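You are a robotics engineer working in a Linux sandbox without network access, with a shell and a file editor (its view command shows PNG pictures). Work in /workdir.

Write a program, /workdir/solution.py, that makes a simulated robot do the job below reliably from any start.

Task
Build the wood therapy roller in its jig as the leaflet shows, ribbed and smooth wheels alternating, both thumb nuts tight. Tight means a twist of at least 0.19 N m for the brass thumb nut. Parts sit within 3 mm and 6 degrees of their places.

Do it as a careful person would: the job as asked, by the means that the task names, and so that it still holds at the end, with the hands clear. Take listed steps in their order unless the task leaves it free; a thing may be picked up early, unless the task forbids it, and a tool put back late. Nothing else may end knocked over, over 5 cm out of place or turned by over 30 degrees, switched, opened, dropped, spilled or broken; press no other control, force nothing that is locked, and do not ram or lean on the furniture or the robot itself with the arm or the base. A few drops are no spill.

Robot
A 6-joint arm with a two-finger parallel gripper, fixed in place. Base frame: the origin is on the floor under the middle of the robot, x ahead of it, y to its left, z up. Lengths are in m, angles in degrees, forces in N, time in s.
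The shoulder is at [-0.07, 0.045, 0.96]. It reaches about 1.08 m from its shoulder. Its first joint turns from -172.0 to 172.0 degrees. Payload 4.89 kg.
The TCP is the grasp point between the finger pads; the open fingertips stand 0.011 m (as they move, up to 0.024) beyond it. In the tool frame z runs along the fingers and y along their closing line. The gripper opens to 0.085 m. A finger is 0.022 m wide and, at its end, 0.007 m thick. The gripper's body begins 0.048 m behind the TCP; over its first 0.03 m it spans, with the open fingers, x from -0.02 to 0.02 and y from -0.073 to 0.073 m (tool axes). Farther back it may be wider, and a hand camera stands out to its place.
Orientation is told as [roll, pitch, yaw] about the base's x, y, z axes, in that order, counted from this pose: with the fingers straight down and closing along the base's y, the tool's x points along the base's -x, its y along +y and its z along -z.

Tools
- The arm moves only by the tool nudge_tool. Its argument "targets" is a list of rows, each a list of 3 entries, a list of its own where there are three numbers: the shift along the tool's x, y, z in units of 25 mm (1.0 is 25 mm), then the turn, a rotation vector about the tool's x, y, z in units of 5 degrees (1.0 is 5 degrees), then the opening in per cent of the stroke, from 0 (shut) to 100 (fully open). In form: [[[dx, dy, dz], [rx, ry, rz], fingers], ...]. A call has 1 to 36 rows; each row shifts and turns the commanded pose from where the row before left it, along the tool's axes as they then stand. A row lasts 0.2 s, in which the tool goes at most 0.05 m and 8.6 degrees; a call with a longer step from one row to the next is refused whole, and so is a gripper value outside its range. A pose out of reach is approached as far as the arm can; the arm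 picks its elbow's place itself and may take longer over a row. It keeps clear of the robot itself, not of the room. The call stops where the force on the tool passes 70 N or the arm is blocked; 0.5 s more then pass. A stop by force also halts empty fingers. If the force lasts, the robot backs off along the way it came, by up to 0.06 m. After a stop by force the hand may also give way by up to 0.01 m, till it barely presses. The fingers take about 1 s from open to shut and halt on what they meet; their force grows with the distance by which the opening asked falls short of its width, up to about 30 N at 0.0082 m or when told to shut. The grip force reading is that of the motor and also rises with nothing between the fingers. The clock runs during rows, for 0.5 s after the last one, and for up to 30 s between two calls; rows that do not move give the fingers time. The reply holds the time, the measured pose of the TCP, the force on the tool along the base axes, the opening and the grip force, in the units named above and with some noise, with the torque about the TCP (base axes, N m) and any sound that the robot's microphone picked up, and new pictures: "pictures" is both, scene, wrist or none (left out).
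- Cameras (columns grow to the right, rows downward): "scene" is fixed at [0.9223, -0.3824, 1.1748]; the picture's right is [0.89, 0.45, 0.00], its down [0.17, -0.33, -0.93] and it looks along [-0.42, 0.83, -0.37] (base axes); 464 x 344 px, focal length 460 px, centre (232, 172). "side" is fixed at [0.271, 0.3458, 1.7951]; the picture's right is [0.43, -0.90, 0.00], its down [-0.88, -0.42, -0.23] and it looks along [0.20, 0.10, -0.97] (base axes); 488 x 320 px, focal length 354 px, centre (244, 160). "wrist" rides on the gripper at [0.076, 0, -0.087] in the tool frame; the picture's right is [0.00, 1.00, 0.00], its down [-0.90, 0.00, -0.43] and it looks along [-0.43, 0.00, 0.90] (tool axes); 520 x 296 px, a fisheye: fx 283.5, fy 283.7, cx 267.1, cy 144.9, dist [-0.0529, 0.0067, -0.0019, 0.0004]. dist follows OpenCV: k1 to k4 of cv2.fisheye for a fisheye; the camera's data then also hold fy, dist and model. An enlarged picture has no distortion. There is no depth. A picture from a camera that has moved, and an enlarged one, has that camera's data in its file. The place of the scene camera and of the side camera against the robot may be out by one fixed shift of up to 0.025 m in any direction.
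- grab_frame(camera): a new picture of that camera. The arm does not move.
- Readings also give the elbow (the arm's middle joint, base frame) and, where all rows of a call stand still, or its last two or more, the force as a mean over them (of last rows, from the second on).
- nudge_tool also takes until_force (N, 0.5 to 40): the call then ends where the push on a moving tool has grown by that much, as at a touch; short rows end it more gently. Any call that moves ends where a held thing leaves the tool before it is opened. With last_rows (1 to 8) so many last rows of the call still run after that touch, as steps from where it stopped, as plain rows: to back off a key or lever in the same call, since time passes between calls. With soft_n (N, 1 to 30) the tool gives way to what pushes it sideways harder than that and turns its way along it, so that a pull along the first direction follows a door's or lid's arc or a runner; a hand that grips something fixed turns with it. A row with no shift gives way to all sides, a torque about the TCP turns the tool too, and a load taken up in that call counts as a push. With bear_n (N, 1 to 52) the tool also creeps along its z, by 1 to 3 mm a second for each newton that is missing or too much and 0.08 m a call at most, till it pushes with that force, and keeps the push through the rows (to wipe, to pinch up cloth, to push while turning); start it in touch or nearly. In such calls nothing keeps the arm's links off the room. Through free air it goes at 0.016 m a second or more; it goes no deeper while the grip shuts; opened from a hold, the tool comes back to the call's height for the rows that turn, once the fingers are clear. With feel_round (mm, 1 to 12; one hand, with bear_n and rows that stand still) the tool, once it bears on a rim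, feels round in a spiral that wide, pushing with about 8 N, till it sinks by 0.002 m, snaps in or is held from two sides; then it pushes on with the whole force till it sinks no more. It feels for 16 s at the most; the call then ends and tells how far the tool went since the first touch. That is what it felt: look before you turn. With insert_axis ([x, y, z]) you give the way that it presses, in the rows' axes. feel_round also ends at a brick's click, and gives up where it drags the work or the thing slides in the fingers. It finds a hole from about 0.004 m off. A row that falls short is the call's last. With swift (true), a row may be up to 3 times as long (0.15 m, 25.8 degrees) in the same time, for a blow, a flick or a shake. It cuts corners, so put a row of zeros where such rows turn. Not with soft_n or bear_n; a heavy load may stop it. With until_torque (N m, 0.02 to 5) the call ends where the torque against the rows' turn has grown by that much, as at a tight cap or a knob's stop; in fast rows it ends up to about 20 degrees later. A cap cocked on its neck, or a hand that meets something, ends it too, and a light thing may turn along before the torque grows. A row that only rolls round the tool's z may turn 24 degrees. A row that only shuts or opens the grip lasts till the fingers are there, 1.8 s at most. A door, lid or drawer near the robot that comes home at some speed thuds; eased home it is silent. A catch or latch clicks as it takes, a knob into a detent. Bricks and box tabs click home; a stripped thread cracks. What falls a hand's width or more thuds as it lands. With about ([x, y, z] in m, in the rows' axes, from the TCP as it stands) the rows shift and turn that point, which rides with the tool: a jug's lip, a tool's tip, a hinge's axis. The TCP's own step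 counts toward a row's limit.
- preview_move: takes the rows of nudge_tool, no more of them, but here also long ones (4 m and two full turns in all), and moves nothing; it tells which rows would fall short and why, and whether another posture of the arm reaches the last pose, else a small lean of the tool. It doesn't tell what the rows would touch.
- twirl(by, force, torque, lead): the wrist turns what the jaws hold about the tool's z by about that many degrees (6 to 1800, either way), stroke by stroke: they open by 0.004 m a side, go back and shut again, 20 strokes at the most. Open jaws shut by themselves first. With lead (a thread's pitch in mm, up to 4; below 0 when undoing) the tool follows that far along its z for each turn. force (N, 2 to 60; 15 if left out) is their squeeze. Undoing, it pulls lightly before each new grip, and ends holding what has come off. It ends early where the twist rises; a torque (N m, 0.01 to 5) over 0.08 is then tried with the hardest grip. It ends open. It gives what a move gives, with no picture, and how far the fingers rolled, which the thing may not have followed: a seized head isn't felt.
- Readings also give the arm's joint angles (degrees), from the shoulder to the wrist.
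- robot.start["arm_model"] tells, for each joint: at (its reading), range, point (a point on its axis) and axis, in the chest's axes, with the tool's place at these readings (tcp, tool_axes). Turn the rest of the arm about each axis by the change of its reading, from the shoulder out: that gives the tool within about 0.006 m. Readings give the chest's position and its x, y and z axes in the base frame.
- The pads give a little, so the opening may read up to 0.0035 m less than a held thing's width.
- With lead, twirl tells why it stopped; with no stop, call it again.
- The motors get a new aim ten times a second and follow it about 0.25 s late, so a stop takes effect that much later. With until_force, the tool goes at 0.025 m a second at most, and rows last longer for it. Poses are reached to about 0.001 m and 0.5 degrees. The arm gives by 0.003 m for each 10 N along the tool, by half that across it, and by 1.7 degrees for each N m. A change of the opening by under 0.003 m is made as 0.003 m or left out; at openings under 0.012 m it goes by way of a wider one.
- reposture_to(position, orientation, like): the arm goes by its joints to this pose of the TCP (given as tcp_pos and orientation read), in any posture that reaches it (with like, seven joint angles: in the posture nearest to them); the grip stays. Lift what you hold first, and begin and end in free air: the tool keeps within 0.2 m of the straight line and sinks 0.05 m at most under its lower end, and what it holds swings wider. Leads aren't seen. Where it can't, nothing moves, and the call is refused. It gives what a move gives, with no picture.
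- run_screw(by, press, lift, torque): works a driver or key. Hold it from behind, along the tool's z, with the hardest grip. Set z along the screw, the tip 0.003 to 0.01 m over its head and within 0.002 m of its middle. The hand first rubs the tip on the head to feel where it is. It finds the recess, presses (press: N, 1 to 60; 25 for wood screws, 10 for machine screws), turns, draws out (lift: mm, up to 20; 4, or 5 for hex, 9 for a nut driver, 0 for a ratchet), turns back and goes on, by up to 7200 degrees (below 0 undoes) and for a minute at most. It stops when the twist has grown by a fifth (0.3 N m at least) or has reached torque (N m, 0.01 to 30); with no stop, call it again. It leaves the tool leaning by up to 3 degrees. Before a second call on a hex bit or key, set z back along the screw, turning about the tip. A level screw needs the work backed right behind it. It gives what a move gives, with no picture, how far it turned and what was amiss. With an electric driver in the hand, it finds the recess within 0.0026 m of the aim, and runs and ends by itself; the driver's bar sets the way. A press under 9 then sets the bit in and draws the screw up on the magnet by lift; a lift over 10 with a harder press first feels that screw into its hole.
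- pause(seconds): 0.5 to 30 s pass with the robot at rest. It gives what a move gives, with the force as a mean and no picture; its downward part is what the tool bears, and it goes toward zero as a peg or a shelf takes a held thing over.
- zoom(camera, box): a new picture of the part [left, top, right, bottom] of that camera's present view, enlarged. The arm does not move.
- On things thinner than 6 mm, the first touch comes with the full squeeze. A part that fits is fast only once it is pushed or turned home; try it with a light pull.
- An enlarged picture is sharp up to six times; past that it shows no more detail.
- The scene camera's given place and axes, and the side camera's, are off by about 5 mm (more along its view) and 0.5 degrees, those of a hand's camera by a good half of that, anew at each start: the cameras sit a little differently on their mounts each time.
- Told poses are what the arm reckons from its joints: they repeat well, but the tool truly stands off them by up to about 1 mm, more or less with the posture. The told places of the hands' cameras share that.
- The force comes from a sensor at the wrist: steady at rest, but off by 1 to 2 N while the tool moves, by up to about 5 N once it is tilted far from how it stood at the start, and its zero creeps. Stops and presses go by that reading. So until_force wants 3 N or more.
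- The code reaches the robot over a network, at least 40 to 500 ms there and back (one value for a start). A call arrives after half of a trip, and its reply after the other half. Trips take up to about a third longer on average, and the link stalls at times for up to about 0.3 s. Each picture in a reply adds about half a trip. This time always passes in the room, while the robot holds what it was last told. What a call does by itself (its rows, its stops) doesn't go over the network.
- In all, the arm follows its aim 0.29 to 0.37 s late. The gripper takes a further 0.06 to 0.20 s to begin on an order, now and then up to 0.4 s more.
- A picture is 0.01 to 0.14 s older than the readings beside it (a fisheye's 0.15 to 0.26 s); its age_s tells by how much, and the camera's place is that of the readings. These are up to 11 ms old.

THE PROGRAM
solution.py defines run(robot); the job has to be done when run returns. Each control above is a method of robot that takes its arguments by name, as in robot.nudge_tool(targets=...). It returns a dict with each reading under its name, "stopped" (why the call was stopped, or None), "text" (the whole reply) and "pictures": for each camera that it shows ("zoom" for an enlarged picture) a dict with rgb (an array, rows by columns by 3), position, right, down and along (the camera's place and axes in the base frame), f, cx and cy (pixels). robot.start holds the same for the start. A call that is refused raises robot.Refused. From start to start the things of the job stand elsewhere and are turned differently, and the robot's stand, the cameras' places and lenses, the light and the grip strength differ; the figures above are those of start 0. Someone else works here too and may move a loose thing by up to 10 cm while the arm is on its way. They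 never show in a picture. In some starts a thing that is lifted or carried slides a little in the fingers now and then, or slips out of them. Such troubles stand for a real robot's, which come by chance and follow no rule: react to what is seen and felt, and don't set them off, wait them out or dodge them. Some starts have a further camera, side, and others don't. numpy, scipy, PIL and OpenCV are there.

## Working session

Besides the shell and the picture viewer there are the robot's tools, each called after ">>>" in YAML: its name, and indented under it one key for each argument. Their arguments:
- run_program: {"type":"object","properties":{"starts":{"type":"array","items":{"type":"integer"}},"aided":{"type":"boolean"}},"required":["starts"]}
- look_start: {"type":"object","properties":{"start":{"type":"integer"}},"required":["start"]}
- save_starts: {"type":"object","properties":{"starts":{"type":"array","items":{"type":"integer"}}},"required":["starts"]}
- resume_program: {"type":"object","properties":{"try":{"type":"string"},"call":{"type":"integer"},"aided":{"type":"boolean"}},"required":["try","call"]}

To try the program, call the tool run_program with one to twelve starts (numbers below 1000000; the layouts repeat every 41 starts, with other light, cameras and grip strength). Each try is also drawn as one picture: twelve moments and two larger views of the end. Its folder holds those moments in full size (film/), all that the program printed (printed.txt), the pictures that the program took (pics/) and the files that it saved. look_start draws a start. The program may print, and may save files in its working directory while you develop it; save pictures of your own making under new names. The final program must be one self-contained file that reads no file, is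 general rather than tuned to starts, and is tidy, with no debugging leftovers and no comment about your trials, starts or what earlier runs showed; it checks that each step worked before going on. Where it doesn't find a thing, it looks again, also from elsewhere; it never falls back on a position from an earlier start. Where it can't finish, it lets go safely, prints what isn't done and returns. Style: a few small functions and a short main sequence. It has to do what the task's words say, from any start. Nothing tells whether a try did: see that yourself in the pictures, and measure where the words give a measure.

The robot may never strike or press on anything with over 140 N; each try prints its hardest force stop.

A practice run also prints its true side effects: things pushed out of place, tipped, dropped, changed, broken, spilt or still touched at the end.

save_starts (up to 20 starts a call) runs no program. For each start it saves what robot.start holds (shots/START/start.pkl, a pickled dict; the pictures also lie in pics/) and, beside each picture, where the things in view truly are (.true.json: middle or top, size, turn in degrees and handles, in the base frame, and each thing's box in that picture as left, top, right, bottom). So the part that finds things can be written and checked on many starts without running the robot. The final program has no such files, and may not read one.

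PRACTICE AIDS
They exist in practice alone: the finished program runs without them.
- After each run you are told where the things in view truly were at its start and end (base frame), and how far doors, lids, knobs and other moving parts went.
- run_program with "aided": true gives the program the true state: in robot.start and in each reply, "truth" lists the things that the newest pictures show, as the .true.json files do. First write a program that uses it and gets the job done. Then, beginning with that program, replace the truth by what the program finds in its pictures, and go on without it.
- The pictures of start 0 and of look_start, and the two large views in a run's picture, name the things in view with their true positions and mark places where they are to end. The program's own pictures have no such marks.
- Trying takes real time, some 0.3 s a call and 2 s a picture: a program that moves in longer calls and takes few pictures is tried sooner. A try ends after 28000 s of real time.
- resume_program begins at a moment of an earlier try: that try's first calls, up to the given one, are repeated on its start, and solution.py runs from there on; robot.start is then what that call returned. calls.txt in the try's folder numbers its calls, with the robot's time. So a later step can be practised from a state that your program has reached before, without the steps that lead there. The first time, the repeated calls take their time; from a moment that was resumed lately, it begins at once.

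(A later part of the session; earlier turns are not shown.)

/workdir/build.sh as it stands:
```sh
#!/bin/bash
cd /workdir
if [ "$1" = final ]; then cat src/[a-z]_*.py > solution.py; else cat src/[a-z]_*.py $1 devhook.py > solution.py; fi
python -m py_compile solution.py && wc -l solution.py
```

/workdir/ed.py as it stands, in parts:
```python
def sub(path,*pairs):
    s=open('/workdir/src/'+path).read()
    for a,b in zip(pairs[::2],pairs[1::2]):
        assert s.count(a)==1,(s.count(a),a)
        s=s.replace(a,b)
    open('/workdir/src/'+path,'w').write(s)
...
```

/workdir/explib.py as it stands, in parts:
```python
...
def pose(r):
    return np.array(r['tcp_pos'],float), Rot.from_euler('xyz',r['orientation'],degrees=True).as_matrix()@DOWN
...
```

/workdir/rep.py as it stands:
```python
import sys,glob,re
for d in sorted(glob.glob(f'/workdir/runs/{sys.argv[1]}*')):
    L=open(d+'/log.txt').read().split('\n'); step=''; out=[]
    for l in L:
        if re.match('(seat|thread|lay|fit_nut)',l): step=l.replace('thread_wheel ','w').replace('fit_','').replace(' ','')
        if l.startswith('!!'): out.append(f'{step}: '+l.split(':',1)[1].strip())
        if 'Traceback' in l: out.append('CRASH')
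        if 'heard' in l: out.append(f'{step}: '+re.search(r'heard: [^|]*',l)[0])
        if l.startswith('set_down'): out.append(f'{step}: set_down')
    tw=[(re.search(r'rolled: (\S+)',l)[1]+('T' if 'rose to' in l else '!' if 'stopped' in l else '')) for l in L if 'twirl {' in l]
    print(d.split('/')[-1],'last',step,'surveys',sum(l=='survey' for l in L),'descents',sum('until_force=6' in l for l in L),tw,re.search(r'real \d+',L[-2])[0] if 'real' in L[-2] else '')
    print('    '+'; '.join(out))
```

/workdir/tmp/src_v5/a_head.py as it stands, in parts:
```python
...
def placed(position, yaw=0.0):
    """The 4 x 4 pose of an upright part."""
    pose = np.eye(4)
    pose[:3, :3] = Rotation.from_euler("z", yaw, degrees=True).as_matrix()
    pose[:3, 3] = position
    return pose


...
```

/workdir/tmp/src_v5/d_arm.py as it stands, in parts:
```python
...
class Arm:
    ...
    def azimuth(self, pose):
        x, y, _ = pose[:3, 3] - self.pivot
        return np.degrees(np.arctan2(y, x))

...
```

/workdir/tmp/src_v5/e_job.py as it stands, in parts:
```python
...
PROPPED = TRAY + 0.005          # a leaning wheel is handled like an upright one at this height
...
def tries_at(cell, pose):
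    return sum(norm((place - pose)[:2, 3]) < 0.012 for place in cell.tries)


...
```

```bash
cd /workdir && cat src/d_arm.py
```

```text
# ---------------------------------------------------------------- the arm

CLEAR = 0.92        # with the TCP this high, the hand and what it carries pass over the rods
STROKE = 0.085


def hand(position, yaw, lean=0.0):
    """A pose of the tool: fingers down, leaning toward the heading yaw, the camera behind them."""
    return changed(placed(position, yaw), [0, 0, 0, 0, np.radians(180 - lean), 0])


class Arm:
    """Moves the tool between poses and takes pictures; held is a carried part's pose in the tool."""

    def __init__(self, robot):
        self.robot, self.opening, self.mounting = robot, STROKE, np.zeros(6)
        self.held, self.held_width = None, 0.0
        self.read(robot.start)
        self.pivot = np.array([*robot.start["arm_model"]["point"][0][:2], 0.0])
        self.lens = robot.start["pictures"]["wrist"]
        self.eye = inv(self.tool) @ camera_pose(self.lens)

    def read(self, reply):
        self.reply, self.width = reply, reply["grip_width"]
        self.tool = placed(reply["tcp_pos"])
        self.tool[:3, :3] = Rotation.from_euler("xyz", reply["orientation"], degrees=True).as_matrix() * [-1, 1, -1]
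        if self.held is not None and self.width < self.held_width - 0.007:
            self.held = None
            raise Failed("it slipped out of the fingers")

    def azimuth(self, pose):
        x, y, _ = pose[:3, 3] - self.pivot
        return np.degrees(np.arctan2(y, x))

    def distance(self, pose):
        return norm((pose[:3, 3] - self.pivot)[:2])

    def outward(self, pose, by):
        return placed(by * heading(self.azimuth(pose))) @ pose

    def row(self, shift=(0, 0, 0), turn=(0, 0, 0)):
        return [[float(v) / 0.025 for v in shift], [float(v) / 5 for v in turn], 100 * self.opening / STROKE]

    def path(self, start, goal, step=0.04, turn=7.5):
        """Rows from pose to pose that begin and end gently and keep the last joint within its range."""
        yaws = [nearest(yaw_of(pose) + 180, self.azimuth(pose) - 9) for pose in (start, goal)]
        leans = Rotation.from_matrix([(placed(0, -yaw) @ pose)[:3, :3] for yaw, pose in zip(yaws, (start, goal))])
        shift = goal[:3, 3] - start[:3, 3]
        angle = abs(yaws[1] - yaws[0]) + np.degrees((leans[0].inv() * leans[1]).magnitude())
        count = int(np.ceil(max(norm(shift) / step, angle / turn, 0.1)))
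        shares = [1.0] if count == 1 else [*(np.arange(count) + 0.5) / count, 1.0]
        rows, last = [], start
        for share, lean in zip(shares, Slerp([0, 1], leans)(shares).as_matrix()):
            pose = placed(start[:3, 3] + share * shift, yaws[0] + share * (yaws[1] - yaws[0]))
            pose[:3, :3] = pose[:3, :3] @ lean
            delta, last = inv(last) @ pose, pose
            rows.append(self.row(delta[:3, 3], Rotation.from_matrix(delta[:3, :3]).as_rotvec(degrees=True)))
        return rows

    def reaches(self, pose):
        if self.distance(pose) < 0.85:
            return True
        rows = self.path(self.tool, self.outward(pose, -0.1), 1, 90)
        rows += self.path(self.outward(pose, -0.1), self.outward(pose, 0.002), 1, 90)
        return "every row is in reach" in self.robot.preview_move(targets=rows)["text"]

    def leaning(self, pose):
        """The pose, leaned outward about the fingertips as far as it takes to be within reach."""
        tips = placed(carry(pose, [0, 0, 0.024]), self.azimuth(pose))
        for lean in (0, 1.5, 3, 5, 8, 12, 18):
            leaned = changed(tips, [0, 0, 0, 0, -np.radians(lean), 0]) @ inv(tips) @ pose
            if self.reaches(leaned):
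                return leaned
        raise Failed("a place is out of reach")

    def move(self, *goals, step=0.04, **options):
        """Goes through these poses; tells whether it got there without a stop."""
        rows = [row for start, goal in zip((self.tool, *goals), goals) for row in self.path(start, goal, step)]
        rows.append(self.row())
        for first in range(0, len(rows), 36):
            self.read(self.robot.nudge_tool(targets=rows[first:first + 36], **options))
            if self.reply["stopped"]:
                return False
        return True

    def ease(self, goal, force=5):
        """Goes slowly and stops at a touch; tells whether it got there."""
        return self.move(goal, step=0.01, until_force=force)

    def above(self, pose):
        """The pose drawn back along the fingers until they are clear of everything."""
        return self.leaning(changed(pose, [0, 0, max(CLEAR - pose[2, 3], 0) / pose[2, 2], 0, 0, 0]))

    def travel(self, goal, opening=None):
        """Goes up, across and down; empty fingers take the opening once they are up."""
        way = [self.above(goal), goal] if goal[2, 3] < CLEAR else [goal]
        arrived = self.tool[2, 3] > CLEAR - 0.005 or self.move(self.above(self.tool))
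        self.opening = self.opening if opening is None else opening
        if not (arrived and self.move(*way)):
            raise Failed("the arm met something on its way")

    def grip(self, opening):
        self.held, self.opening = None, min(opening, STROKE)
        self.read(self.robot.nudge_tool(targets=[self.row()]))

    def shot(self, reply):
        picture = next(iter(reply["pictures"].values()))
        return Shot(picture, self.mounting, camera_pose(picture) @ inv(self.eye), self.width)

    def snap(self):
        return self.shot(self.robot.grab_frame(camera="wrist"))

    def zoom(self, point, radius):
        camera = changed(self.tool @ self.eye, self.mounting)
        size = np.array(self.lens["rgb"].shape[1::-1])
        middle = np.clip(project(self.lens, camera, point), 20, size - 20)
        half = min(self.lens["f"] * radius / norm(point - camera[:3, 3]), 145)
        box = np.clip([middle - half, middle + half], 0, size).astype(int).ravel().tolist()
        return self.shot(self.robot.zoom(camera="wrist", box=box))

    def view(self, point, radius, yaw, height=CLEAR, angle=18):
        """Goes to look down at a point, at this angle from the vertical, and takes a close picture."""
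        back = (height - self.eye[2, 3] - point[2]) * np.tan(np.radians(angle)) - self.eye[0, 3]
        place = [point[0], point[1], height] - back * heading(yaw)
        pose = hand(place, yaw)
        while not self.reaches(pose):
            pose = self.outward(pose, -0.015)
        self.travel(pose, STROKE)
        return self.zoom(point, radius)
```

```bash
cd /workdir && cat src/e_job.py
```

```text
# ---------------------------------------------------------------- finding parts

@dataclass(frozen=True)
class Kind:
    name: str
    coarse: object      # its shape for a search from afar
    shape: object       # its shape from close by
    middle: float       # the height that a close picture of it is aimed at
    radius: float       # how much such a picture has to show
    width: float        # between the fingers
    hold: float         # where the pads press, above its underside
    beyond: float       # how far the fingertips reach past that
    round: bool = True


FRAME = Kind("frame", wooden_base_shape, frame_shape, 0.04, 0.125, 0.060, 0.092, 0.014, round=False)
BAR = Kind("side bar", bar_shape, bar_shape, BAR_HEIGHT, 0.125, BAR_WIDTH, 0.007, 0.0045, round=False)
RIBBED = Kind("ribbed wheel", wheel_shape, bore_shape, WHEEL_HEIGHT, 0.06, 0.0432, 0.010, 0.006)
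SMOOTH = Kind("smooth wheel", wheel_shape, smooth_shape, WHEEL_HEIGHT, 0.06, 0.0428, 0.010, 0.006)
NUT = Kind("thumb nut", nut_shape, nut_shape, NUT_HEIGHT, 0.05, 0.0255, 0.0075, 0.005)

AREA = (0.65, 0.45), 0.5        # the middle and half the side of the square that is searched
FLAT = 0.05, 0.05               # the spread in tilt of a part that lies on its underside
PROPPED = TRAY + 0.005          # a leaning wheel is handled like an upright one at this height


class Cell:
    """The arm and what is known about the bench."""

    def __init__(self, robot):
        self.arm = Arm(robot)
        self.views, self.stock, self.surveys = [], {}, 0
        self.jig = self.frame = None
        self.wooden = 0.0       # the warmth of colour that tells wood from a tray in this light
        self.origin = None      # where the part that was taken last lay
        self.tries = []         # where the hand has gone for a part
        self.blocked = []       # where the camera was each time the hand could not come down


def survey(cell, thorough=False):
    """Takes new pictures of the whole bench, each time from somewhat different places."""
    arm = cell.arm
    shift = (0, 8, -8)[cell.surveys % 3]
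    stations = sorted([(60, 0.54), (48, 0.70), (30, 0.54), (18, 0.68)], reverse=arm.azimuth(arm.tool) > 40)
    cell.views, cell.stock, cell.surveys = [], {}, cell.surveys + 1
    for azimuth, distance in stations:
        arm.travel(hand(arm.pivot + distance * heading(azimuth + shift) + 1.08 * UP, azimuth + shift), STROKE)
        cell.views.append(arm.snap())
    if thorough and cell.frame is not None:     # the roller hides much, so look round it as well
        cell.views += [arm.view(carry(cell.jig, [0, 0, 0]), 0.2, arm.azimuth(cell.jig) + turn, 1.0, 12)
                       for turn in (-110, 110)]
        for shot in cell.views:
            shot.hide(cell.frame, (-0.1, 0.1), (-0.02, 0.02), (0, 0.11))


def over_jig(cell, point, margin=0.0):
    x, y, _ = carry(inv(cell.jig), point)
    return abs(x) < 0.11 + margin and abs(y) < 0.025 + margin


def rim_colours(jig, shot):
    rim = carry(jig, [[x, y, JIG_RIM] for x in np.linspace(-0.1, 0.1, 21) for y in (-0.027, 0.027)])
    return shot.colour_at(rim)[shot.sees(rim)]


def ways_round(kind, pose):
    return [pose, pose @ placed(0, 180)] if kind is FRAME else [pose]


def tilts(pose):
    """The spread in tilt of a part: next to none where it lies flat, more where it leans on something."""
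    return FLAT if tilt_of(pose) < 0.5 else (2, 2)


def long_parts(views, kind, doubt):
    """Scored poses of the frame or the bar: flat on its tray or, with doubt, anywhere and leaning."""
    scans, rolls, spread, reach = [(kind.coarse, TRAY)], [0], (4, 4, 2, *FLAT, 2), 0.005
    if doubt:
        scans = product((kind.coarse, base_shape), (BENCH, TRAY_RIM + 0.004 * doubt))
        rolls, spread, reach = np.radians([0, 8, -8, 16, -16]), (10, 10, 10, 5, 8, 3), 0.012
    found = []
    for shape, floor in scans:
        for _, seed in scan(views, shape, floor, *AREA, 0.002, range(0, 180, 2), 8, 0.015):
            guesses = [changed(way, [0, 0, 0, roll, 0, 0]) for way in ways_round(kind, seed) for roll in rolls]
            pose, _ = best_fit(views, kind.shape, guesses, spread, reach)
            found.append(fit(views, kind.shape, pose, spread, 0.004)[::-1])
    return found


def tries_at(cell, pose):
    return sum(norm((place - pose)[:2, 3]) < 0.012 for place in cell.tries)


def candidates(cell, kind, doubt):
    """Where the survey shows this kind of part, the best place first; with doubt, less clear ones too."""
    views, floor = cell.views, TRAY - 0.001
    if kind.round:
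        step = 0.001 if kind is NUT else 0.0015
        found = scan(views, kind.coarse, floor, *AREA, step, count=16, apart=0.018)
        if doubt and kind is not NUT:       # a leaning wheel stands higher
            higher = scan(views, kind.coarse, PROPPED, *AREA, step, count=16, apart=0.018)
            found += [(score, raised(pose, floor - PROPPED)) for score, pose in higher]
    else:
        found = long_parts(views, kind, doubt)
    found.sort(key=lambda item: -item[0])
    least = (0.6 if kind.coarse is wheel_shape else 0.5) - 0.05 * doubt
    poses = [pose for score, pose in found if score > least and cell.arm.distance(pose) < 1.1
             and (kind is FRAME or not over_jig(cell, pose[:3, 3]))]
    if kind.coarse is not wheel_shape:
        return poses[:2 + 2 * doubt]
    poses = [pose for pose in poses if doubt > 1 or (paleness(views, pose) > 4.92) == (kind is RIBBED)]
    return poses if doubt else sorted(poses, key=lambda pose: (tries_at(cell, pose), cell.arm.distance(pose)))


def match(kind, shot, guess):
    """The part's pose in a close picture, near a guess; None if it is not there."""
    if kind.round:
        found = scan([shot], kind.shape, guess[2, 3], guess[:2, 3], 0.036, 0.0008 if kind is SMOOTH else 0.0004)
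        pose, quality = best_fit([shot], kind.shape, [guess, *(p for _, p in found)], (2, 2, 2, *FLAT, 0.01), 0.002)
    else:
        pose, quality = best_fit([shot], kind.shape, ways_round(kind, guess), (4, 4, 2, *tilts(guess), 2), 0.005)
    return pose if quality > (0.6 if kind is NUT else 0.5) else None


def leaning_wheel(kind, shot, guess, flat):
    """The pose of a wheel that leans on something; None unless that fits better than its flat pose."""
    shape = whole_ribbed_shape if kind is RIBBED else whole_smooth_shape
    pivot = placed(kind.shape()[0, 2] * UP)
    places = [placed([*guess[:2, 3], PROPPED])]
    places += [place for _, place in scan([shot], kind.shape, PROPPED, guess[:2, 3], 0.036, 0.0006, count=2, apart=0.01)
               if norm((place - guess)[:2, 3]) < 0.018][:1]
    seeds = [changed(place @ pivot @ placed(0, yaw), [0, 0, 0, np.radians(tilt), 0, 0]) @ inv(pivot)
             for place, tilt, yaw in product(places, (18, 40), range(0, 360, 50))]
    pose, quality = best_fit([shot], shape, seeds, (3, 3, 1, 15, 15, 8), 0.003)
    if flat is not None and norm((flat - guess)[:2, 3]) < 0.018:
        seeds = [flat @ placed(0, yaw) for yaw in (0, 7.5, 15)]
        if best_fit([shot], shape, seeds, (1, 1, 2, 1, 1, 8), 0.002)[1] > quality - 0.08:
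            return None
    return pose if quality > 0.55 and tilt_of(pose) > 10 else None


def propped(kind, pose):
    return kind.round and pose[2, 3] > PROPPED - 0.001


def inspect(cell, kind, guess):
    """Looks closely from above; gives the part's pose and the picture, or None if it is not there."""
    arm = cell.arm
    height, angle = (CLEAR, 12) if kind.round else (CLEAR + 0.04, 22)
    shot = arm.view(carry(guess, kind.middle * UP), kind.radius, grip_yaws(cell, kind, guess)[0], height, angle)
    pose = match(kind, shot, guess)
    if kind.coarse is wheel_shape:
        leaning = leaning_wheel(kind, shot, guess, pose)
        if leaning is not None:
            downhill = np.degrees(np.arctan2(leaning[1, 2], leaning[0, 2]))
            return placed([*carry(leaning, kind.hold * UP)[:2], PROPPED], downhill), shot
    if pose is None or kind.coarse is wheel_shape and (ribbing([shot], pose) > 0.05) != (kind is RIBBED):
        return None
    if kind.round:      # the colour of the ground round it tells its height
        ground = shot.colour_at(ring(pose, kind.middle / 2, kind.width / 2 + 0.008))
        pose[2, 3] = BENCH if np.median(warmth(ground)) > cell.wooden else TRAY
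        pose, _ = fit([shot], kind.shape, pose, (3, 3, 0.1, *FLAT, 0.01))
    return pose, shot


def locate(cell, kind):
    for doubt in (0, 0, 1, 1, 2):
        if kind not in cell.stock:
            cell.stock[kind] = candidates(cell, kind, doubt)
        while cell.stock[kind]:
            found = inspect(cell, kind, cell.stock[kind][0])
            if found:
                return found
            cell.stock[kind].pop(0)
        survey(cell, thorough=True)
    raise Hopeless(f"no {kind.name} is to be seen")


def find_jig(cell):
    """Finds the jig; the first time, the camera's mounting and colours are calibrated on it too."""
    arm = cell.arm
    for _ in range(3):
        survey(cell)
        for _, guess in scan(cell.views, jig_shape, BENCH, *AREA, 0.002, range(0, 180, 2), 2):
            middle, ahead = carry(guess, JIG_RIM * UP), arm.azimuth(guess)
            shots = [arm.view(middle, 0.13, ahead + turn, CLEAR if turn else 0.96) for turn in (-90, 0, 90)]
            mounting = np.zeros(6) if cell.jig is None else None
            pose, quality = fit(cell.views + shots, jig_shape, guess, (5, 5, 0.01, 0.01, 0.01, 3), 0.008, mounting)
            if quality > 0.45:
                if cell.jig is None:
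                    arm.mounting = mounting
                    cell.wooden = np.median(warmth(np.vstack([rim_colours(pose, shot) for shot in shots]))) + 0.135
                cell.jig = pose
                return
    raise Hopeless("the jig is not to be seen")


def jig_in_place(cell, shot):
    return fit([shot], jig_shape, cell.jig, (0.7, 0.7, 0.3, *FLAT, 0.3), 0.0015)[1] > 0.22


def frame_views(cell, turns=(-60, 60)):
    yaw = nearest(yaw_of(cell.jig), cell.arm.azimuth(cell.jig), 180)
    return [cell.arm.view(carry(cell.jig, 0.105 * UP), 0.11, yaw + turn, 0.98) for turn in turns]


def measure_frame(cell):
    """Measures the frame from both sides, and checks that it stands in the jig.

    The first time, its handle tells which way round it stands; later only the rods' tips show.
    """
    shape, guesses = uprights_shape, ways_round(FRAME, raised(cell.jig, JIG_FLOOR))
    if cell.frame is not None:
        shape, guesses = tips_shape, [max(guesses, key=lambda guess: guess[:3, 0] @ cell.frame[:3, 0])]
    pose, quality = best_fit(frame_views(cell), shape, guesses, (2, 2, 2, 1, 1, 1), 0.003)
    if quality < 0.4 or abs(pose[2, 3] - BENCH - JIG_FLOOR) > 0.003 or tilt_of(pose) > 2:
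        raise Failed("the frame does not stand in the jig")
    cell.frame = placed([*carry(pose, 0.11 * UP)[:2], pose[2, 3]], yaw_of(pose))


# ---------------------------------------------------------------- taking and placing parts

def grip_yaws(cell, kind, pose):
    """The yaws at which the hand can take the part, the easiest first."""
    ahead = cell.arm.azimuth(pose)
    if not kind.round:
        return [nearest(yaw_of(pose) + 90 * (kind is FRAME), ahead, 180)]
    yaws = ahead + np.arange(-170, 161, 10)
    if propped(kind, pose):     # only by its level diameter
        yaws = [yaw for yaw in yaws if abs(nearest(yaw - yaw_of(pose), 0, 180)) <= 10]
    return sorted(yaws, key=lambda yaw: (hindered(cell, gripping(kind, pose, yaw)), abs(yaw - ahead)))


def hindered(cell, tool):
    """Whether the gripper's body or its camera would meet the frame, or something met before."""
    body = carry(tool, [[0, 0.06, -0.05], [0, -0.06, -0.05], cell.arm.eye[:3, 3]])
    return (any(over_jig(cell, point, 0.015) for point in body)
            or any(norm(place - body[2, :2]) < 0.04 for place in cell.blocked))


def gripping(kind, pose, yaw, lean=0):
    """The pose of the tool at which its pads hold the part."""
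    shift = [-0.011 * np.sin(np.radians(lean)), 0, kind.beyond - finger_length(kind.width)]
    return pose @ changed(hand(kind.hold * UP, yaw - yaw_of(pose), lean), [*shift, 0, 0, 0])


def over_rim(kind, pose):
    """How much higher the hand has to take a part for its fingertips to pass over a tray's rim."""
    return max(TRAY_RIM + 0.001 - (pose[2, 3] + kind.hold - kind.beyond), 0)


def plan_grasp(cell, kind, pose, shot):
    """The yaw with most room for the hand, and the most upright pose of the tool that reaches."""
    arm = cell.arm
    yaws = np.array(grip_yaws(cell, kind, pose))
    costs = astride = np.zeros(len(yaws))
    if kind.round:
        astride = off_ground([shot], pose, yaws, kind.width / 2 + np.array([0.005, 0.016]), TRAY_RIM, cell.wooden)
        costs = (clutter([shot], pose, kind.width, yaws) + 60 * astride
                 + np.abs(yaws - arm.azimuth(pose)) * (0.01 if arm.distance(pose) < 0.9 else 0.1)
                 + [100 * hindered(cell, gripping(kind, pose, yaw)) for yaw in yaws])
        if pose[2, 3] < TRAY - 0.002:       # on the bench, the leaflet's stand may be in the way
            costs += 30 * sum(off_ground(cell.views, pose, yaws, (0.04, 0.08), z, cell.wooden) for z in (0.78, 0.82))
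    for k in np.argsort(costs):
        for lean in range(0, 43, 6):
            tool = raised(gripping(kind, pose, yaws[k], lean), over_rim(kind, pose) * (astride[k] > 0.1))
            if arm.reaches(raised(tool, 0.05)):
                return yaws[k], tool
    raise Failed(f"the {kind.name} is out of reach")


def come_down(cell, goal, yaw):
    arm = cell.arm
    if not arm.ease(goal) and arm.tool[2, 3] > goal[2, 3] + 0.003:
        cell.blocked.append((hand(goal[:3, 3], yaw) @ arm.eye)[:2, 3])
        raise Failed("the hand met something beside a part")


def look_again(arm, kind, pose, shot):
    """Measures a part once more, from just above it."""
    closer = arm.zoom(carry(pose, kind.middle * UP), kind.radius)
    seen = match(kind, closer, pose)
    if seen is None or norm(seen[:3, 3] - pose[:3, 3]) > 0.006:
        raise Failed(f"the {kind.name} has been moved")
    spread = (3, 3, 0.1, *FLAT, 0.01) if kind.round else (3, 3, 3, *tilts(pose), 1)
    return fit([shot, closer], kind.shape, pose, spread)[0]


def grasp(cell, kind, pose, shot, yaw, tool):
    """Takes a part that has just been inspected, and lifts it a little."""
    arm, axis, leans = cell.arm, pose[:3, 2], propped(kind, pose)
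    arm.travel(arm.above(placed(0.05 * axis) @ tool), kind.width + 0.014)
    come_down(cell, placed(0.05 * axis) @ tool, yaw)
    seen = pose if leans else look_again(arm, kind, pose, shot)
    tool = seen @ inv(pose) @ tool
    come_down(cell, placed(0.015 * axis) @ tool, yaw)
    come_down(cell, tool, yaw)
    arm.grip(0)
    if 0.0018 < arm.width - kind.width < 0.008:     # a tray's rim is between the fingers too
        arm.grip(kind.width + 0.014)
        arm.ease(raised(tool, over_rim(kind, pose)))
        arm.grip(0)
    if not -0.005 < arm.width - kind.width < 0.0018:
        raise Failed(f"the fingers missed the {kind.name}")
    cell.origin = placed(seen[:3, 3], yaw) if kind.round else seen
    arm.held, arm.held_width = inv(arm.tool) @ cell.origin, arm.width
    arm.held[1, 3] = 0
    if not leans:
        measure_held(arm, kind, (1, 1, 0.2, *FLAT, 0.01 if kind.round else 1))
    arm.move(raised(arm.tool, 0.03), step=0.015)


def measure_held(arm, kind, spread, slides=(0,)):
    """Measures how the part sits in the fingers, and tells how far along them it has slid."""
    shot = arm.zoom(carry(arm.tool @ arm.held, kind.middle * UP), 0.04 if kind.round else kind.radius)
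    known = shot.tool @ arm.held
    pose, _ = best_fit([shot], kind.shape, [raised(known, slide) for slide in slides], spread, 0.003)
    arm.held = inv(shot.tool) @ pose
    return abs(pose[2, 3] - known[2, 3])


def release(arm):
    arm.grip(arm.held_width + 0.013)
    arm.move(raised(arm.tool, 0.025), arm.above(raised(arm.tool, 0.025)))


def set_down(arm, pose):
    arm.travel(raised(pose, 0.03) @ inv(arm.held))
    arm.ease(raised(pose, -0.006) @ inv(arm.held))
    release(arm)


def free_spot(cell, near):
    """Of the places on the trays that parts were taken from, an empty one within easy reach."""
    arm = cell.arm
    survey(cell)
    spots = [placed(place[:3, 3], arm.azimuth(place)) for place in cell.tries
             if arm.distance(place) < 0.87 and abs(place[2, 3] - TRAY) < 0.002]
    if not spots:
        raise Failed("there is no free spot on the trays")
    return min(spots, key=lambda spot: clutter(cell.views, spot, 0.03, (0, 60, 120)).sum()
               + 10 * norm(spot[:3, 3] - near[:3, 3]))


def fetch(cell, kind):
    """Takes a part. A round one that leans, lies far out or gave trouble is first laid on a free spot."""
    for moves in range(4):
        pose, shot = locate(cell, kind)
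        stubborn = not moves and tries_at(cell, pose) > 1
        cell.tries.append(pose)
        yaw, tool = plan_grasp(cell, kind, pose, shot)
        if not (kind.round and (stubborn or propped(kind, pose) or tool[2, 2] > -0.999)):
            return grasp(cell, kind, pose, shot, yaw, tool)
        spot = free_spot(cell, pose)
        cell.stock[kind] = [spot, pose]
        grasp(cell, kind, pose, shot, yaw, tool)
        set_down(cell.arm, spot)
    raise Failed(f"the {kind.name} cannot be laid flat within reach")


def facing_out(arm, target):
    """The target, turned end for end if the hand comes to it more easily that way."""
    tool = target @ inv(arm.held)
    return target if abs(nearest(yaw_of(tool) + 180 - arm.azimuth(tool), 0)) <= 90 else target @ placed(0, 180)


def lower(cell, kind, target, entry, step=0.002):
    """Lowers the held part into its place, which it meets at the height entry above it.

    Where it lands on an edge, it is lifted and tried a step to the side.
    """
    arm = cell.arm
    target = facing_out(arm, target)

    def aim(height, aside=0):
        return arm.leaning(target @ placed(aside + height * UP) @ inv(arm.held))

    arm.travel(aim(entry + 0.02))
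    if kind is not BAR and not jig_in_place(cell, arm.snap()):      # the bar hides the jig
        raise Failed("the jig has been moved")
    spread = (0.05, 1, 5, *FLAT, 0.01) if kind.round else (4, 4, 6, 2, 2, 2)
    for aside in [0, 0, *(step * heading(yaw) for yaw in (90, 270, 0, 180, 45, 225, 135, 315))]:
        if measure_held(arm, kind, spread, (0, -0.004, 0.004)) > (0.0024 if kind is NUT else 0.006):
            raise Failed(f"the {kind.name} has slid in the fingers")
        for _ in range(3):
            arm.ease(aim(entry + 0.004, aside))
            if norm((carry(inv(target), (arm.tool @ arm.held)[:3, 3]) - aside)[:2]) < min(step / 2, 0.0006):
                break
        arm.ease(aim(-0.003, aside), 6)
        if (arm.tool @ arm.held)[2, 3] < target[2, 3] + max(0.003, entry - 0.024):
            return
        arm.move(raised(arm.tool, 0.004))
    raise Failed(f"the {kind.name} does not go into its place")


def bring(cell, kind, *place):
    """Fetches a part and lowers it. One that slips out over the jig may well fall into its place."""
    fetch(cell, kind)
    try:
        lower(cell, kind, *place)
    except Failed:
        if cell.arm.held is not None or not over_jig(cell, cell.arm.tool[:3, 3]):
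            raise
    cell.stock[kind].pop(0)


# ---------------------------------------------------------------- the steps

def seat_frame(cell):
    bring(cell, FRAME, raised(cell.jig, JIG_FLOOR), JIG_RIM - JIG_FLOOR, 0.001)
    release(cell.arm)
    measure_frame(cell)


def wheel_on_top(cell, shot, kind, seat):
    """Whether the top of a stack is a wheel of this kind's shade, judged against the jig's white rim."""
    shade = paleness([shot], seat) - np.percentile(rim_colours(cell.jig, shot).mean(-1), 70)
    covered = (warmth(shot.colour_at(ring(seat, 0.019, 0.017))) > cell.wooden).mean()
    return shade > -0.9 and covered > 0.88 if kind is RIBBED else shade < -0.65


def thread_wheel(cell, layer, rod):
    arm, kind = cell.arm, RIBBED if (layer + rod) % 2 else SMOOTH
    height = BAR_HEIGHT + layer * WHEEL_HEIGHT
    lowest = max(height, ROD_TOP[rod] - 0.062)      # any lower, and the rod would meet the gripper's body
    bring(cell, kind, cell.frame @ placed([ROD_X[rod], 0, lowest]), ROD_TOP[rod] - lowest)
    release(arm)
    shot = arm.zoom(carry(cell.frame, 0.1 * UP), 0.11)
    frame, quality = fit([shot], tips_shape, cell.frame, (1, 1, 0.1, *FLAT, 0.4), 0.0015)
    cell.frame = frame if quality > 0.4 else cell.frame
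    seat = cell.frame @ placed([ROD_X[rod], 0, height])
    if not (wheel_on_top(cell, shot, kind, seat) or any(wheel_on_top(cell, s, kind, seat) for s in frame_views(cell))):
        raise Failed(f"the {kind.name} is not on its rod")


def lay_bar(cell):
    seat = raised(cell.frame, HANDLE_TOP)
    bring(cell, BAR, seat, ROD_TOP[0] - HANDLE_TOP)
    release(cell.arm)
    bar, quality = fit(frame_views(cell), bar_shape, seat, (2, 2, 3, 1, 1, 1), 0.004)
    if quality < 0.3 or bar[2, 3] > seat[2, 3] + 0.003:
        raise Failed("the side bar does not lie on the rods")


def run_down(arm, stud):
    """Turns the nut that sits on the stud until it is tight on the side bar."""
    seat, tight = raised(stud, HANDLE_TOP + BAR_HEIGHT), False
    arm.held = None
    for _ in range(9):
        shot = arm.zoom(carry(seat, NUT_HEIGHT * UP), 0.04)
        guesses = [raised(seat, height) for height in (0, 0.004, 0.008)]
        nut, quality = best_fit([shot], nut_shape, guesses, (0.3, 0.5, 3, *FLAT, 0.01), 0.002)
        if quality < 0.45:
            raise Failed("the thumb nut is not on its stud")
        if tight and nut[2, 3] < seat[2, 3] + 0.0035:
            return
        arm.read(arm.robot.twirl(by=1800, force=15, torque=0.3, lead=1.0))
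        tight = "rose to the torque" in arm.reply["text"]
    raise Hopeless("a thumb nut does not get tight")


def fit_nut(cell, rod):
    arm = cell.arm
    stud = cell.frame @ placed([ROD_X[rod], 0, 0])
    shots = [arm.view(carry(stud, ROD_TOP[rod] * UP), 0.03, arm.azimuth(stud) + turn) for turn in (70, -70)]
    stud, quality = fit(shots, stud_shape, stud, (2, 2, 0.5, *FLAT, 0.01), 0.002)
    if quality < 0.4:
        raise Failed("a stud is not where it was")
    start = raised(stud, ROD_TOP[rod] - 0.006)
    bring(cell, NUT, start, 0.006, 0.0008)
    if arm.held is None:
        arm.grip(NUT.width + 0.014)
        arm.ease(arm.leaning(gripping(NUT, start, yaw_of(arm.tool) + 180)))
    run_down(arm, stud)
    release(arm)


def let_go(cell):
    """Puts what is held back where it lay, and draws the hand up."""
    arm = cell.arm
    if arm.held is not None:
        set_down(arm, cell.origin)
    else:
        arm.grip(max(arm.opening, arm.width + 0.013))
        arm.move(arm.above(arm.tool))


def recover(cell):
    """Frees the hand, and looks again where everything is."""
    let_go(cell)
    if jig_in_place(cell, cell.arm.view(carry(cell.jig, JIG_RIM * UP), 0.13, cell.arm.azimuth(cell.jig), 0.96)):
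        survey(cell)
    else:
        find_jig(cell)
    if cell.frame is not None:
        measure_frame(cell)


def attempt(cell, step, *arguments):
    for tried in range(7):
        try:
            if tried:
                recover(cell)
            return step(cell, *arguments)
        except Failed as trouble:
            reason = trouble
    raise Hopeless(reason)


def run(robot):
    cell = Cell(robot)
    steps = [("the frame in the jig", seat_frame),
             *((f"wheel {layer + 1} on rod {rod}", thread_wheel, layer, rod)
               for layer in range(4) for rod in (1, 2, 3)),
             ("the side bar", lay_bar), ("the first thumb nut", fit_nut, 0), ("the second thumb nut", fit_nut, 3)]
    try:
        find_jig(cell)
        while steps:
            attempt(cell, *steps[0][1:])
            steps.pop(0)
    except Exception as trouble:        # whatever it is, the hand has to let go safely
        print(f"Stopped, because {trouble}. Not done: {', '.join(step[0] for step in steps)}.")
        with suppress(Failed, robot.Refused):
            let_go(cell)
    with suppress(Failed, robot.Refused):
        cell.arm.move(cell.arm.outward(raised(cell.arm.tool, 0.12), -0.1))
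```

```bash
cd /workdir && python - <<'E'
from ed import *
sub('e_job.py' if False else 'src/e_job.py', '''    if kind.round:      # the colour of the ground round it tells its height
''', '''    if kind.coarse is wheel_shape and pose[2, 3] > PROPPED and tries_at(cell, pose):    # on top of a tray's rim
        return placed([*pose[:2, 3], PROPPED], arm.azimuth(pose)), shot
    if kind.round:      # the colour of the ground round it tells its height
''')
E
grep -n "on top of a tray" src/e_job.py; cat ed.py; cat x13.py; ./build.sh x13.py
```

```text
def sub(path,*pairs):
    s=open('/workdir/src/'+path).read()
    for a,b in zip(pairs[::2],pairs[1::2]):
        assert s.count(a)==1,(s.count(a),a)
        s=s.replace(a,b)
    open('/workdir/src/'+path,'w').write(s)
def between(path,a,b,new):
    s=open('/workdir/src/'+path).read(); i=s.index(a); j=s.index(b,i)
    open('/workdir/src/'+path,'w').write(s[:i]+new+s[j:])

def rim_point(cell, start, yaw):
    pts=np.array([[*(start[:2]+d*heading(yaw)[:2]),TRAY_RIM] for d in np.arange(0.0,0.2,0.001)])
    w=[]
    for p in pts:
        c=[warmth(s.colour_at(p[None,None]))[0,0] for s in cell.views[:] if s.sees(p[None,None])[0,0]]
        w.append(np.median(c)>cell.wooden if c else True)
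    w=np.array(w)
    for i in range(len(w)-60):
        if w[i:i+60].mean()>0.95 and w[i]: return pts[i]
def run(robot):
    cell=Cell(robot); arm=cell.arm; find_jig(cell); attempt(cell,seat_frame)
    rng=np.random.default_rng(int(abs(cell.jig[0,3])*1e7)%100000)
    for kind in (RIBBED,SMOOTH): cell.stock[kind]=candidates(cell,kind,0)
    allw=sorted(cell.stock[RIBBED]+cell.stock[SMOOTH],key=arm.distance)
    near=allw[0][:3,3].copy()
    plan=[]
    for off,d in((0.0,rng.uniform(0.006,0.02)),(0.075,rng.uniform(-0.012,0.0))):
        p=rim_point(cell,near+off*heading(135),225); plan.append(p+d*heading(45)-p[2]*UP+(TRAY_RIM+0.001)*UP)
    p=rim_point(cell,near+0.148*heading(135),225); plan.append(p+rng.uniform(0.004,0.022)*heading(45)-p[2]*UP+(TRAY_RIM+0.001)*UP)
    kinds=[RIBBED,SMOOTH,RIBBED,SMOOTH] if rng.random()<0.5 else [SMOOTH,RIBBED,SMOOTH,RIBBED]
    for i,kind in enumerate(kinds):
        try:
            fetch(cell,kind); cell.stock[kind].pop(0)
            if i<3: p=plan[i]; yaw=45
            else:
                other=cell.stock[RIBBED][0] if rng.random()<0.5 else cell.stock[SMOOTH][0]
                p=other[:3,3]+rng.uniform(0.024,0.038)*heading(rng.uniform(190,260)); p[2]=TRAY+0.022; yaw=45
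            arm.travel(raised(placed(p,yaw),0.03)@inv(arm.held)); arm.ease(placed(p,yaw)@inv(arm.held)); release(arm)
        except (Failed,Hopeless) as e: log('TEST skip',e); let_go(cell); continue
    arm.travel(hand(arm.pivot+0.6*heading(55)+1.05*UP,55),STROKE); arm.snap()
    log('TEST',[(x['name'][:6],np.round(np.array(x['centre'])*1e3).astype(int).tolist(),round(x['tilt'])) for x in _T['truth'] if 1<x['tilt']<179 or x['centre'][2]>0.757 and 'frame' not in x['name']])
    survey(cell)
    try:
        for layer in range(4):
            for rod in (1,2,3): attempt(cell,thread_wheel,layer,rod)
        attempt(cell,lay_bar); attempt(cell,fit_nut,0); attempt(cell,fit_nut,3)
    except Hopeless as e: print('hopeless',e); let_go(cell)
1188 solution.pyTraceback (most recent call last):
  File "<stdin>", line 2, in <module>
  File "/workdir/ed.py", line 2, in sub
    s=open('/workdir/src/'+path).read()
      ~~~~^^^^^^^^^^^^^^^^^^^^^^
FileNotFoundError: [Errno 2] No such file or directory: '/workdir/src/src/e_job.py'
```

```bash
cd /workdir && python - <<'E'
from ed import *
sub('e_job.py', '''    if kind.round:      # the colour of the ground round it tells its height
''', '''    if kind.coarse is wheel_shape and pose[2, 3] > PROPPED and tries_at(cell, pose):    # on top of a tray's rim
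        return placed([*pose[:2, 3], PROPPED], arm.azimuth(pose)), shot
    if kind.round:      # the colour of the ground round it tells its height
''')
E
grep -n "on top of a tray" src/e_job.py; ./build.sh x13.py
```

```text
161:    if kind.coarse is wheel_shape and pose[2, 3] > PROPPED and tries_at(cell, pose):    # on top of a tray's rim
1190 solution.py
```

>>> run_program:
  starts: [7]
  aided: true

```text
start 7: the program ran to its end; ended at 1377 s after 567 calls; force stops 0; side effects: none; picture: runs/029_start7/film.png
truly, at the start (base frame, m): roller jig middle [0.703, 0.354, 0.751], turned -124.0 degrees; roller frame middle [0.851, 0.216, 0.805], turned 50.0 degrees; side bar middle [0.901, 0.174, 0.751], turned 50.0 degrees; ribbed pale wheel middle [0.454, 0.561, 0.754], turned 134.0 degrees; smooth dark wheel middle [0.336, 0.554, 0.754], turned -45.0 degrees; ribbed pale wheel middle [0.493, 0.711, 0.754], turned -45.0 degrees; smooth dark wheel middle [0.543, 0.656, 0.754], turned 87.0 degrees; ribbed pale wheel middle [0.441, 0.449, 0.754], turned -45.0 degrees; smooth dark wheel middle [0.665, 0.574, 0.75], turned 21.0 degrees; ribbed pale wheel middle [0.388, 0.501, 0.754], turned -45.0 degrees; smooth dark wheel middle [0.441, 0.658, 0.754], turned -45.0 degrees; ribbed pale wheel middle [0.568, 0.582, 0.754], turned -54.0 degrees; smooth dark wheel middle [0.388, 0.606, 0.754], turned -45.0 degrees; ribbed pale wheel middle [0.594, 0.715, 0.75], turned -66.0 degrees; smooth dark wheel middle [0.493, 0.501, 0.754], turned -45.0 degrees; brass thumb nut middle [0.918, 0.108, 0.751], turned -40.0 degrees
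truly, at the end (base frame, m): roller jig middle [0.703, 0.354, 0.751], turned -124.0 degrees; roller frame middle [0.703, 0.353, 0.816], turned 55.0 degrees; side bar middle [0.703, 0.353, 0.857], turned 56.0 degrees; ribbed pale wheel middle [0.718, 0.375, 0.799], turned 128.0 degrees; smooth dark wheel middle [0.717, 0.374, 0.779], turned -26.0 degrees; ribbed pale wheel middle [0.747, 0.418, 0.819], turned 14.0 degrees; smooth dark wheel middle [0.688, 0.332, 0.839], turned 92.0 degrees; ribbed pale wheel middle [0.688, 0.332, 0.779], turned 13.0 degrees; smooth dark wheel middle [0.747, 0.418, 0.839], turned -54.0 degrees; ribbed pale wheel middle [0.747, 0.418, 0.779], turned -52.0 degrees; smooth dark wheel middle [0.717, 0.374, 0.819], turned -124.0 degrees; ribbed pale wheel middle [0.687, 0.332, 0.819], turned 14.0 degrees; smooth dark wheel middle [0.747, 0.418, 0.799], turned -130.0 degrees; ribbed pale wheel middle [0.717, 0.375, 0.839], turned -63.0 degrees; smooth dark wheel middle [0.689, 0.332, 0.799], turned 58.0 degrees; brass thumb nut middle [0.658, 0.289, 0.872], turned -20.0 degrees
```

```bash
cd /workdir && grep -n "on top of a tray" src/e_job.py && python rep.py 029 | tail -20; cat runs/029_start7/printed.txt | tail -5; cp -r src tmp/src_v6; ./build.sh final; awk 'length>120' solution.py | wc -l; grep -n "truth\|open(\|log(\|import" solution.py; python -m pyflakes solution.py 2>&1 | head
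```

```text
161:    if kind.coarse is wheel_shape and pose[2, 3] > PROPPED and tries_at(cell, pose):    # on top of a tray's rim
029_start7 last nut3 surveys 8 descents 16 ['1090.0', '900.0', '199.0T', '1090.0', '900.0', '578.0T'] real 2542
    w01: set_down; w02: set_down; w03: set_down; w11: set_down; nut3: set_down
1088 solution.py
0
7:from contextlib import suppress
8:from dataclasses import dataclass
9:from itertools import product
11:import cv2
12:import numpy as np
13:from numpy.linalg import inv, norm
14:from scipy.ndimage import maximum_filter
15:from scipy.optimize import least_squares
16:from scipy.spatial.transform import Rotation, Slerp
225:        self.colour = cv2.GaussianBlur(np.log(picture["rgb"].astype(np.float32) + 12), (0, 0), 0.9)
python3.13: No module named pyflakes
```

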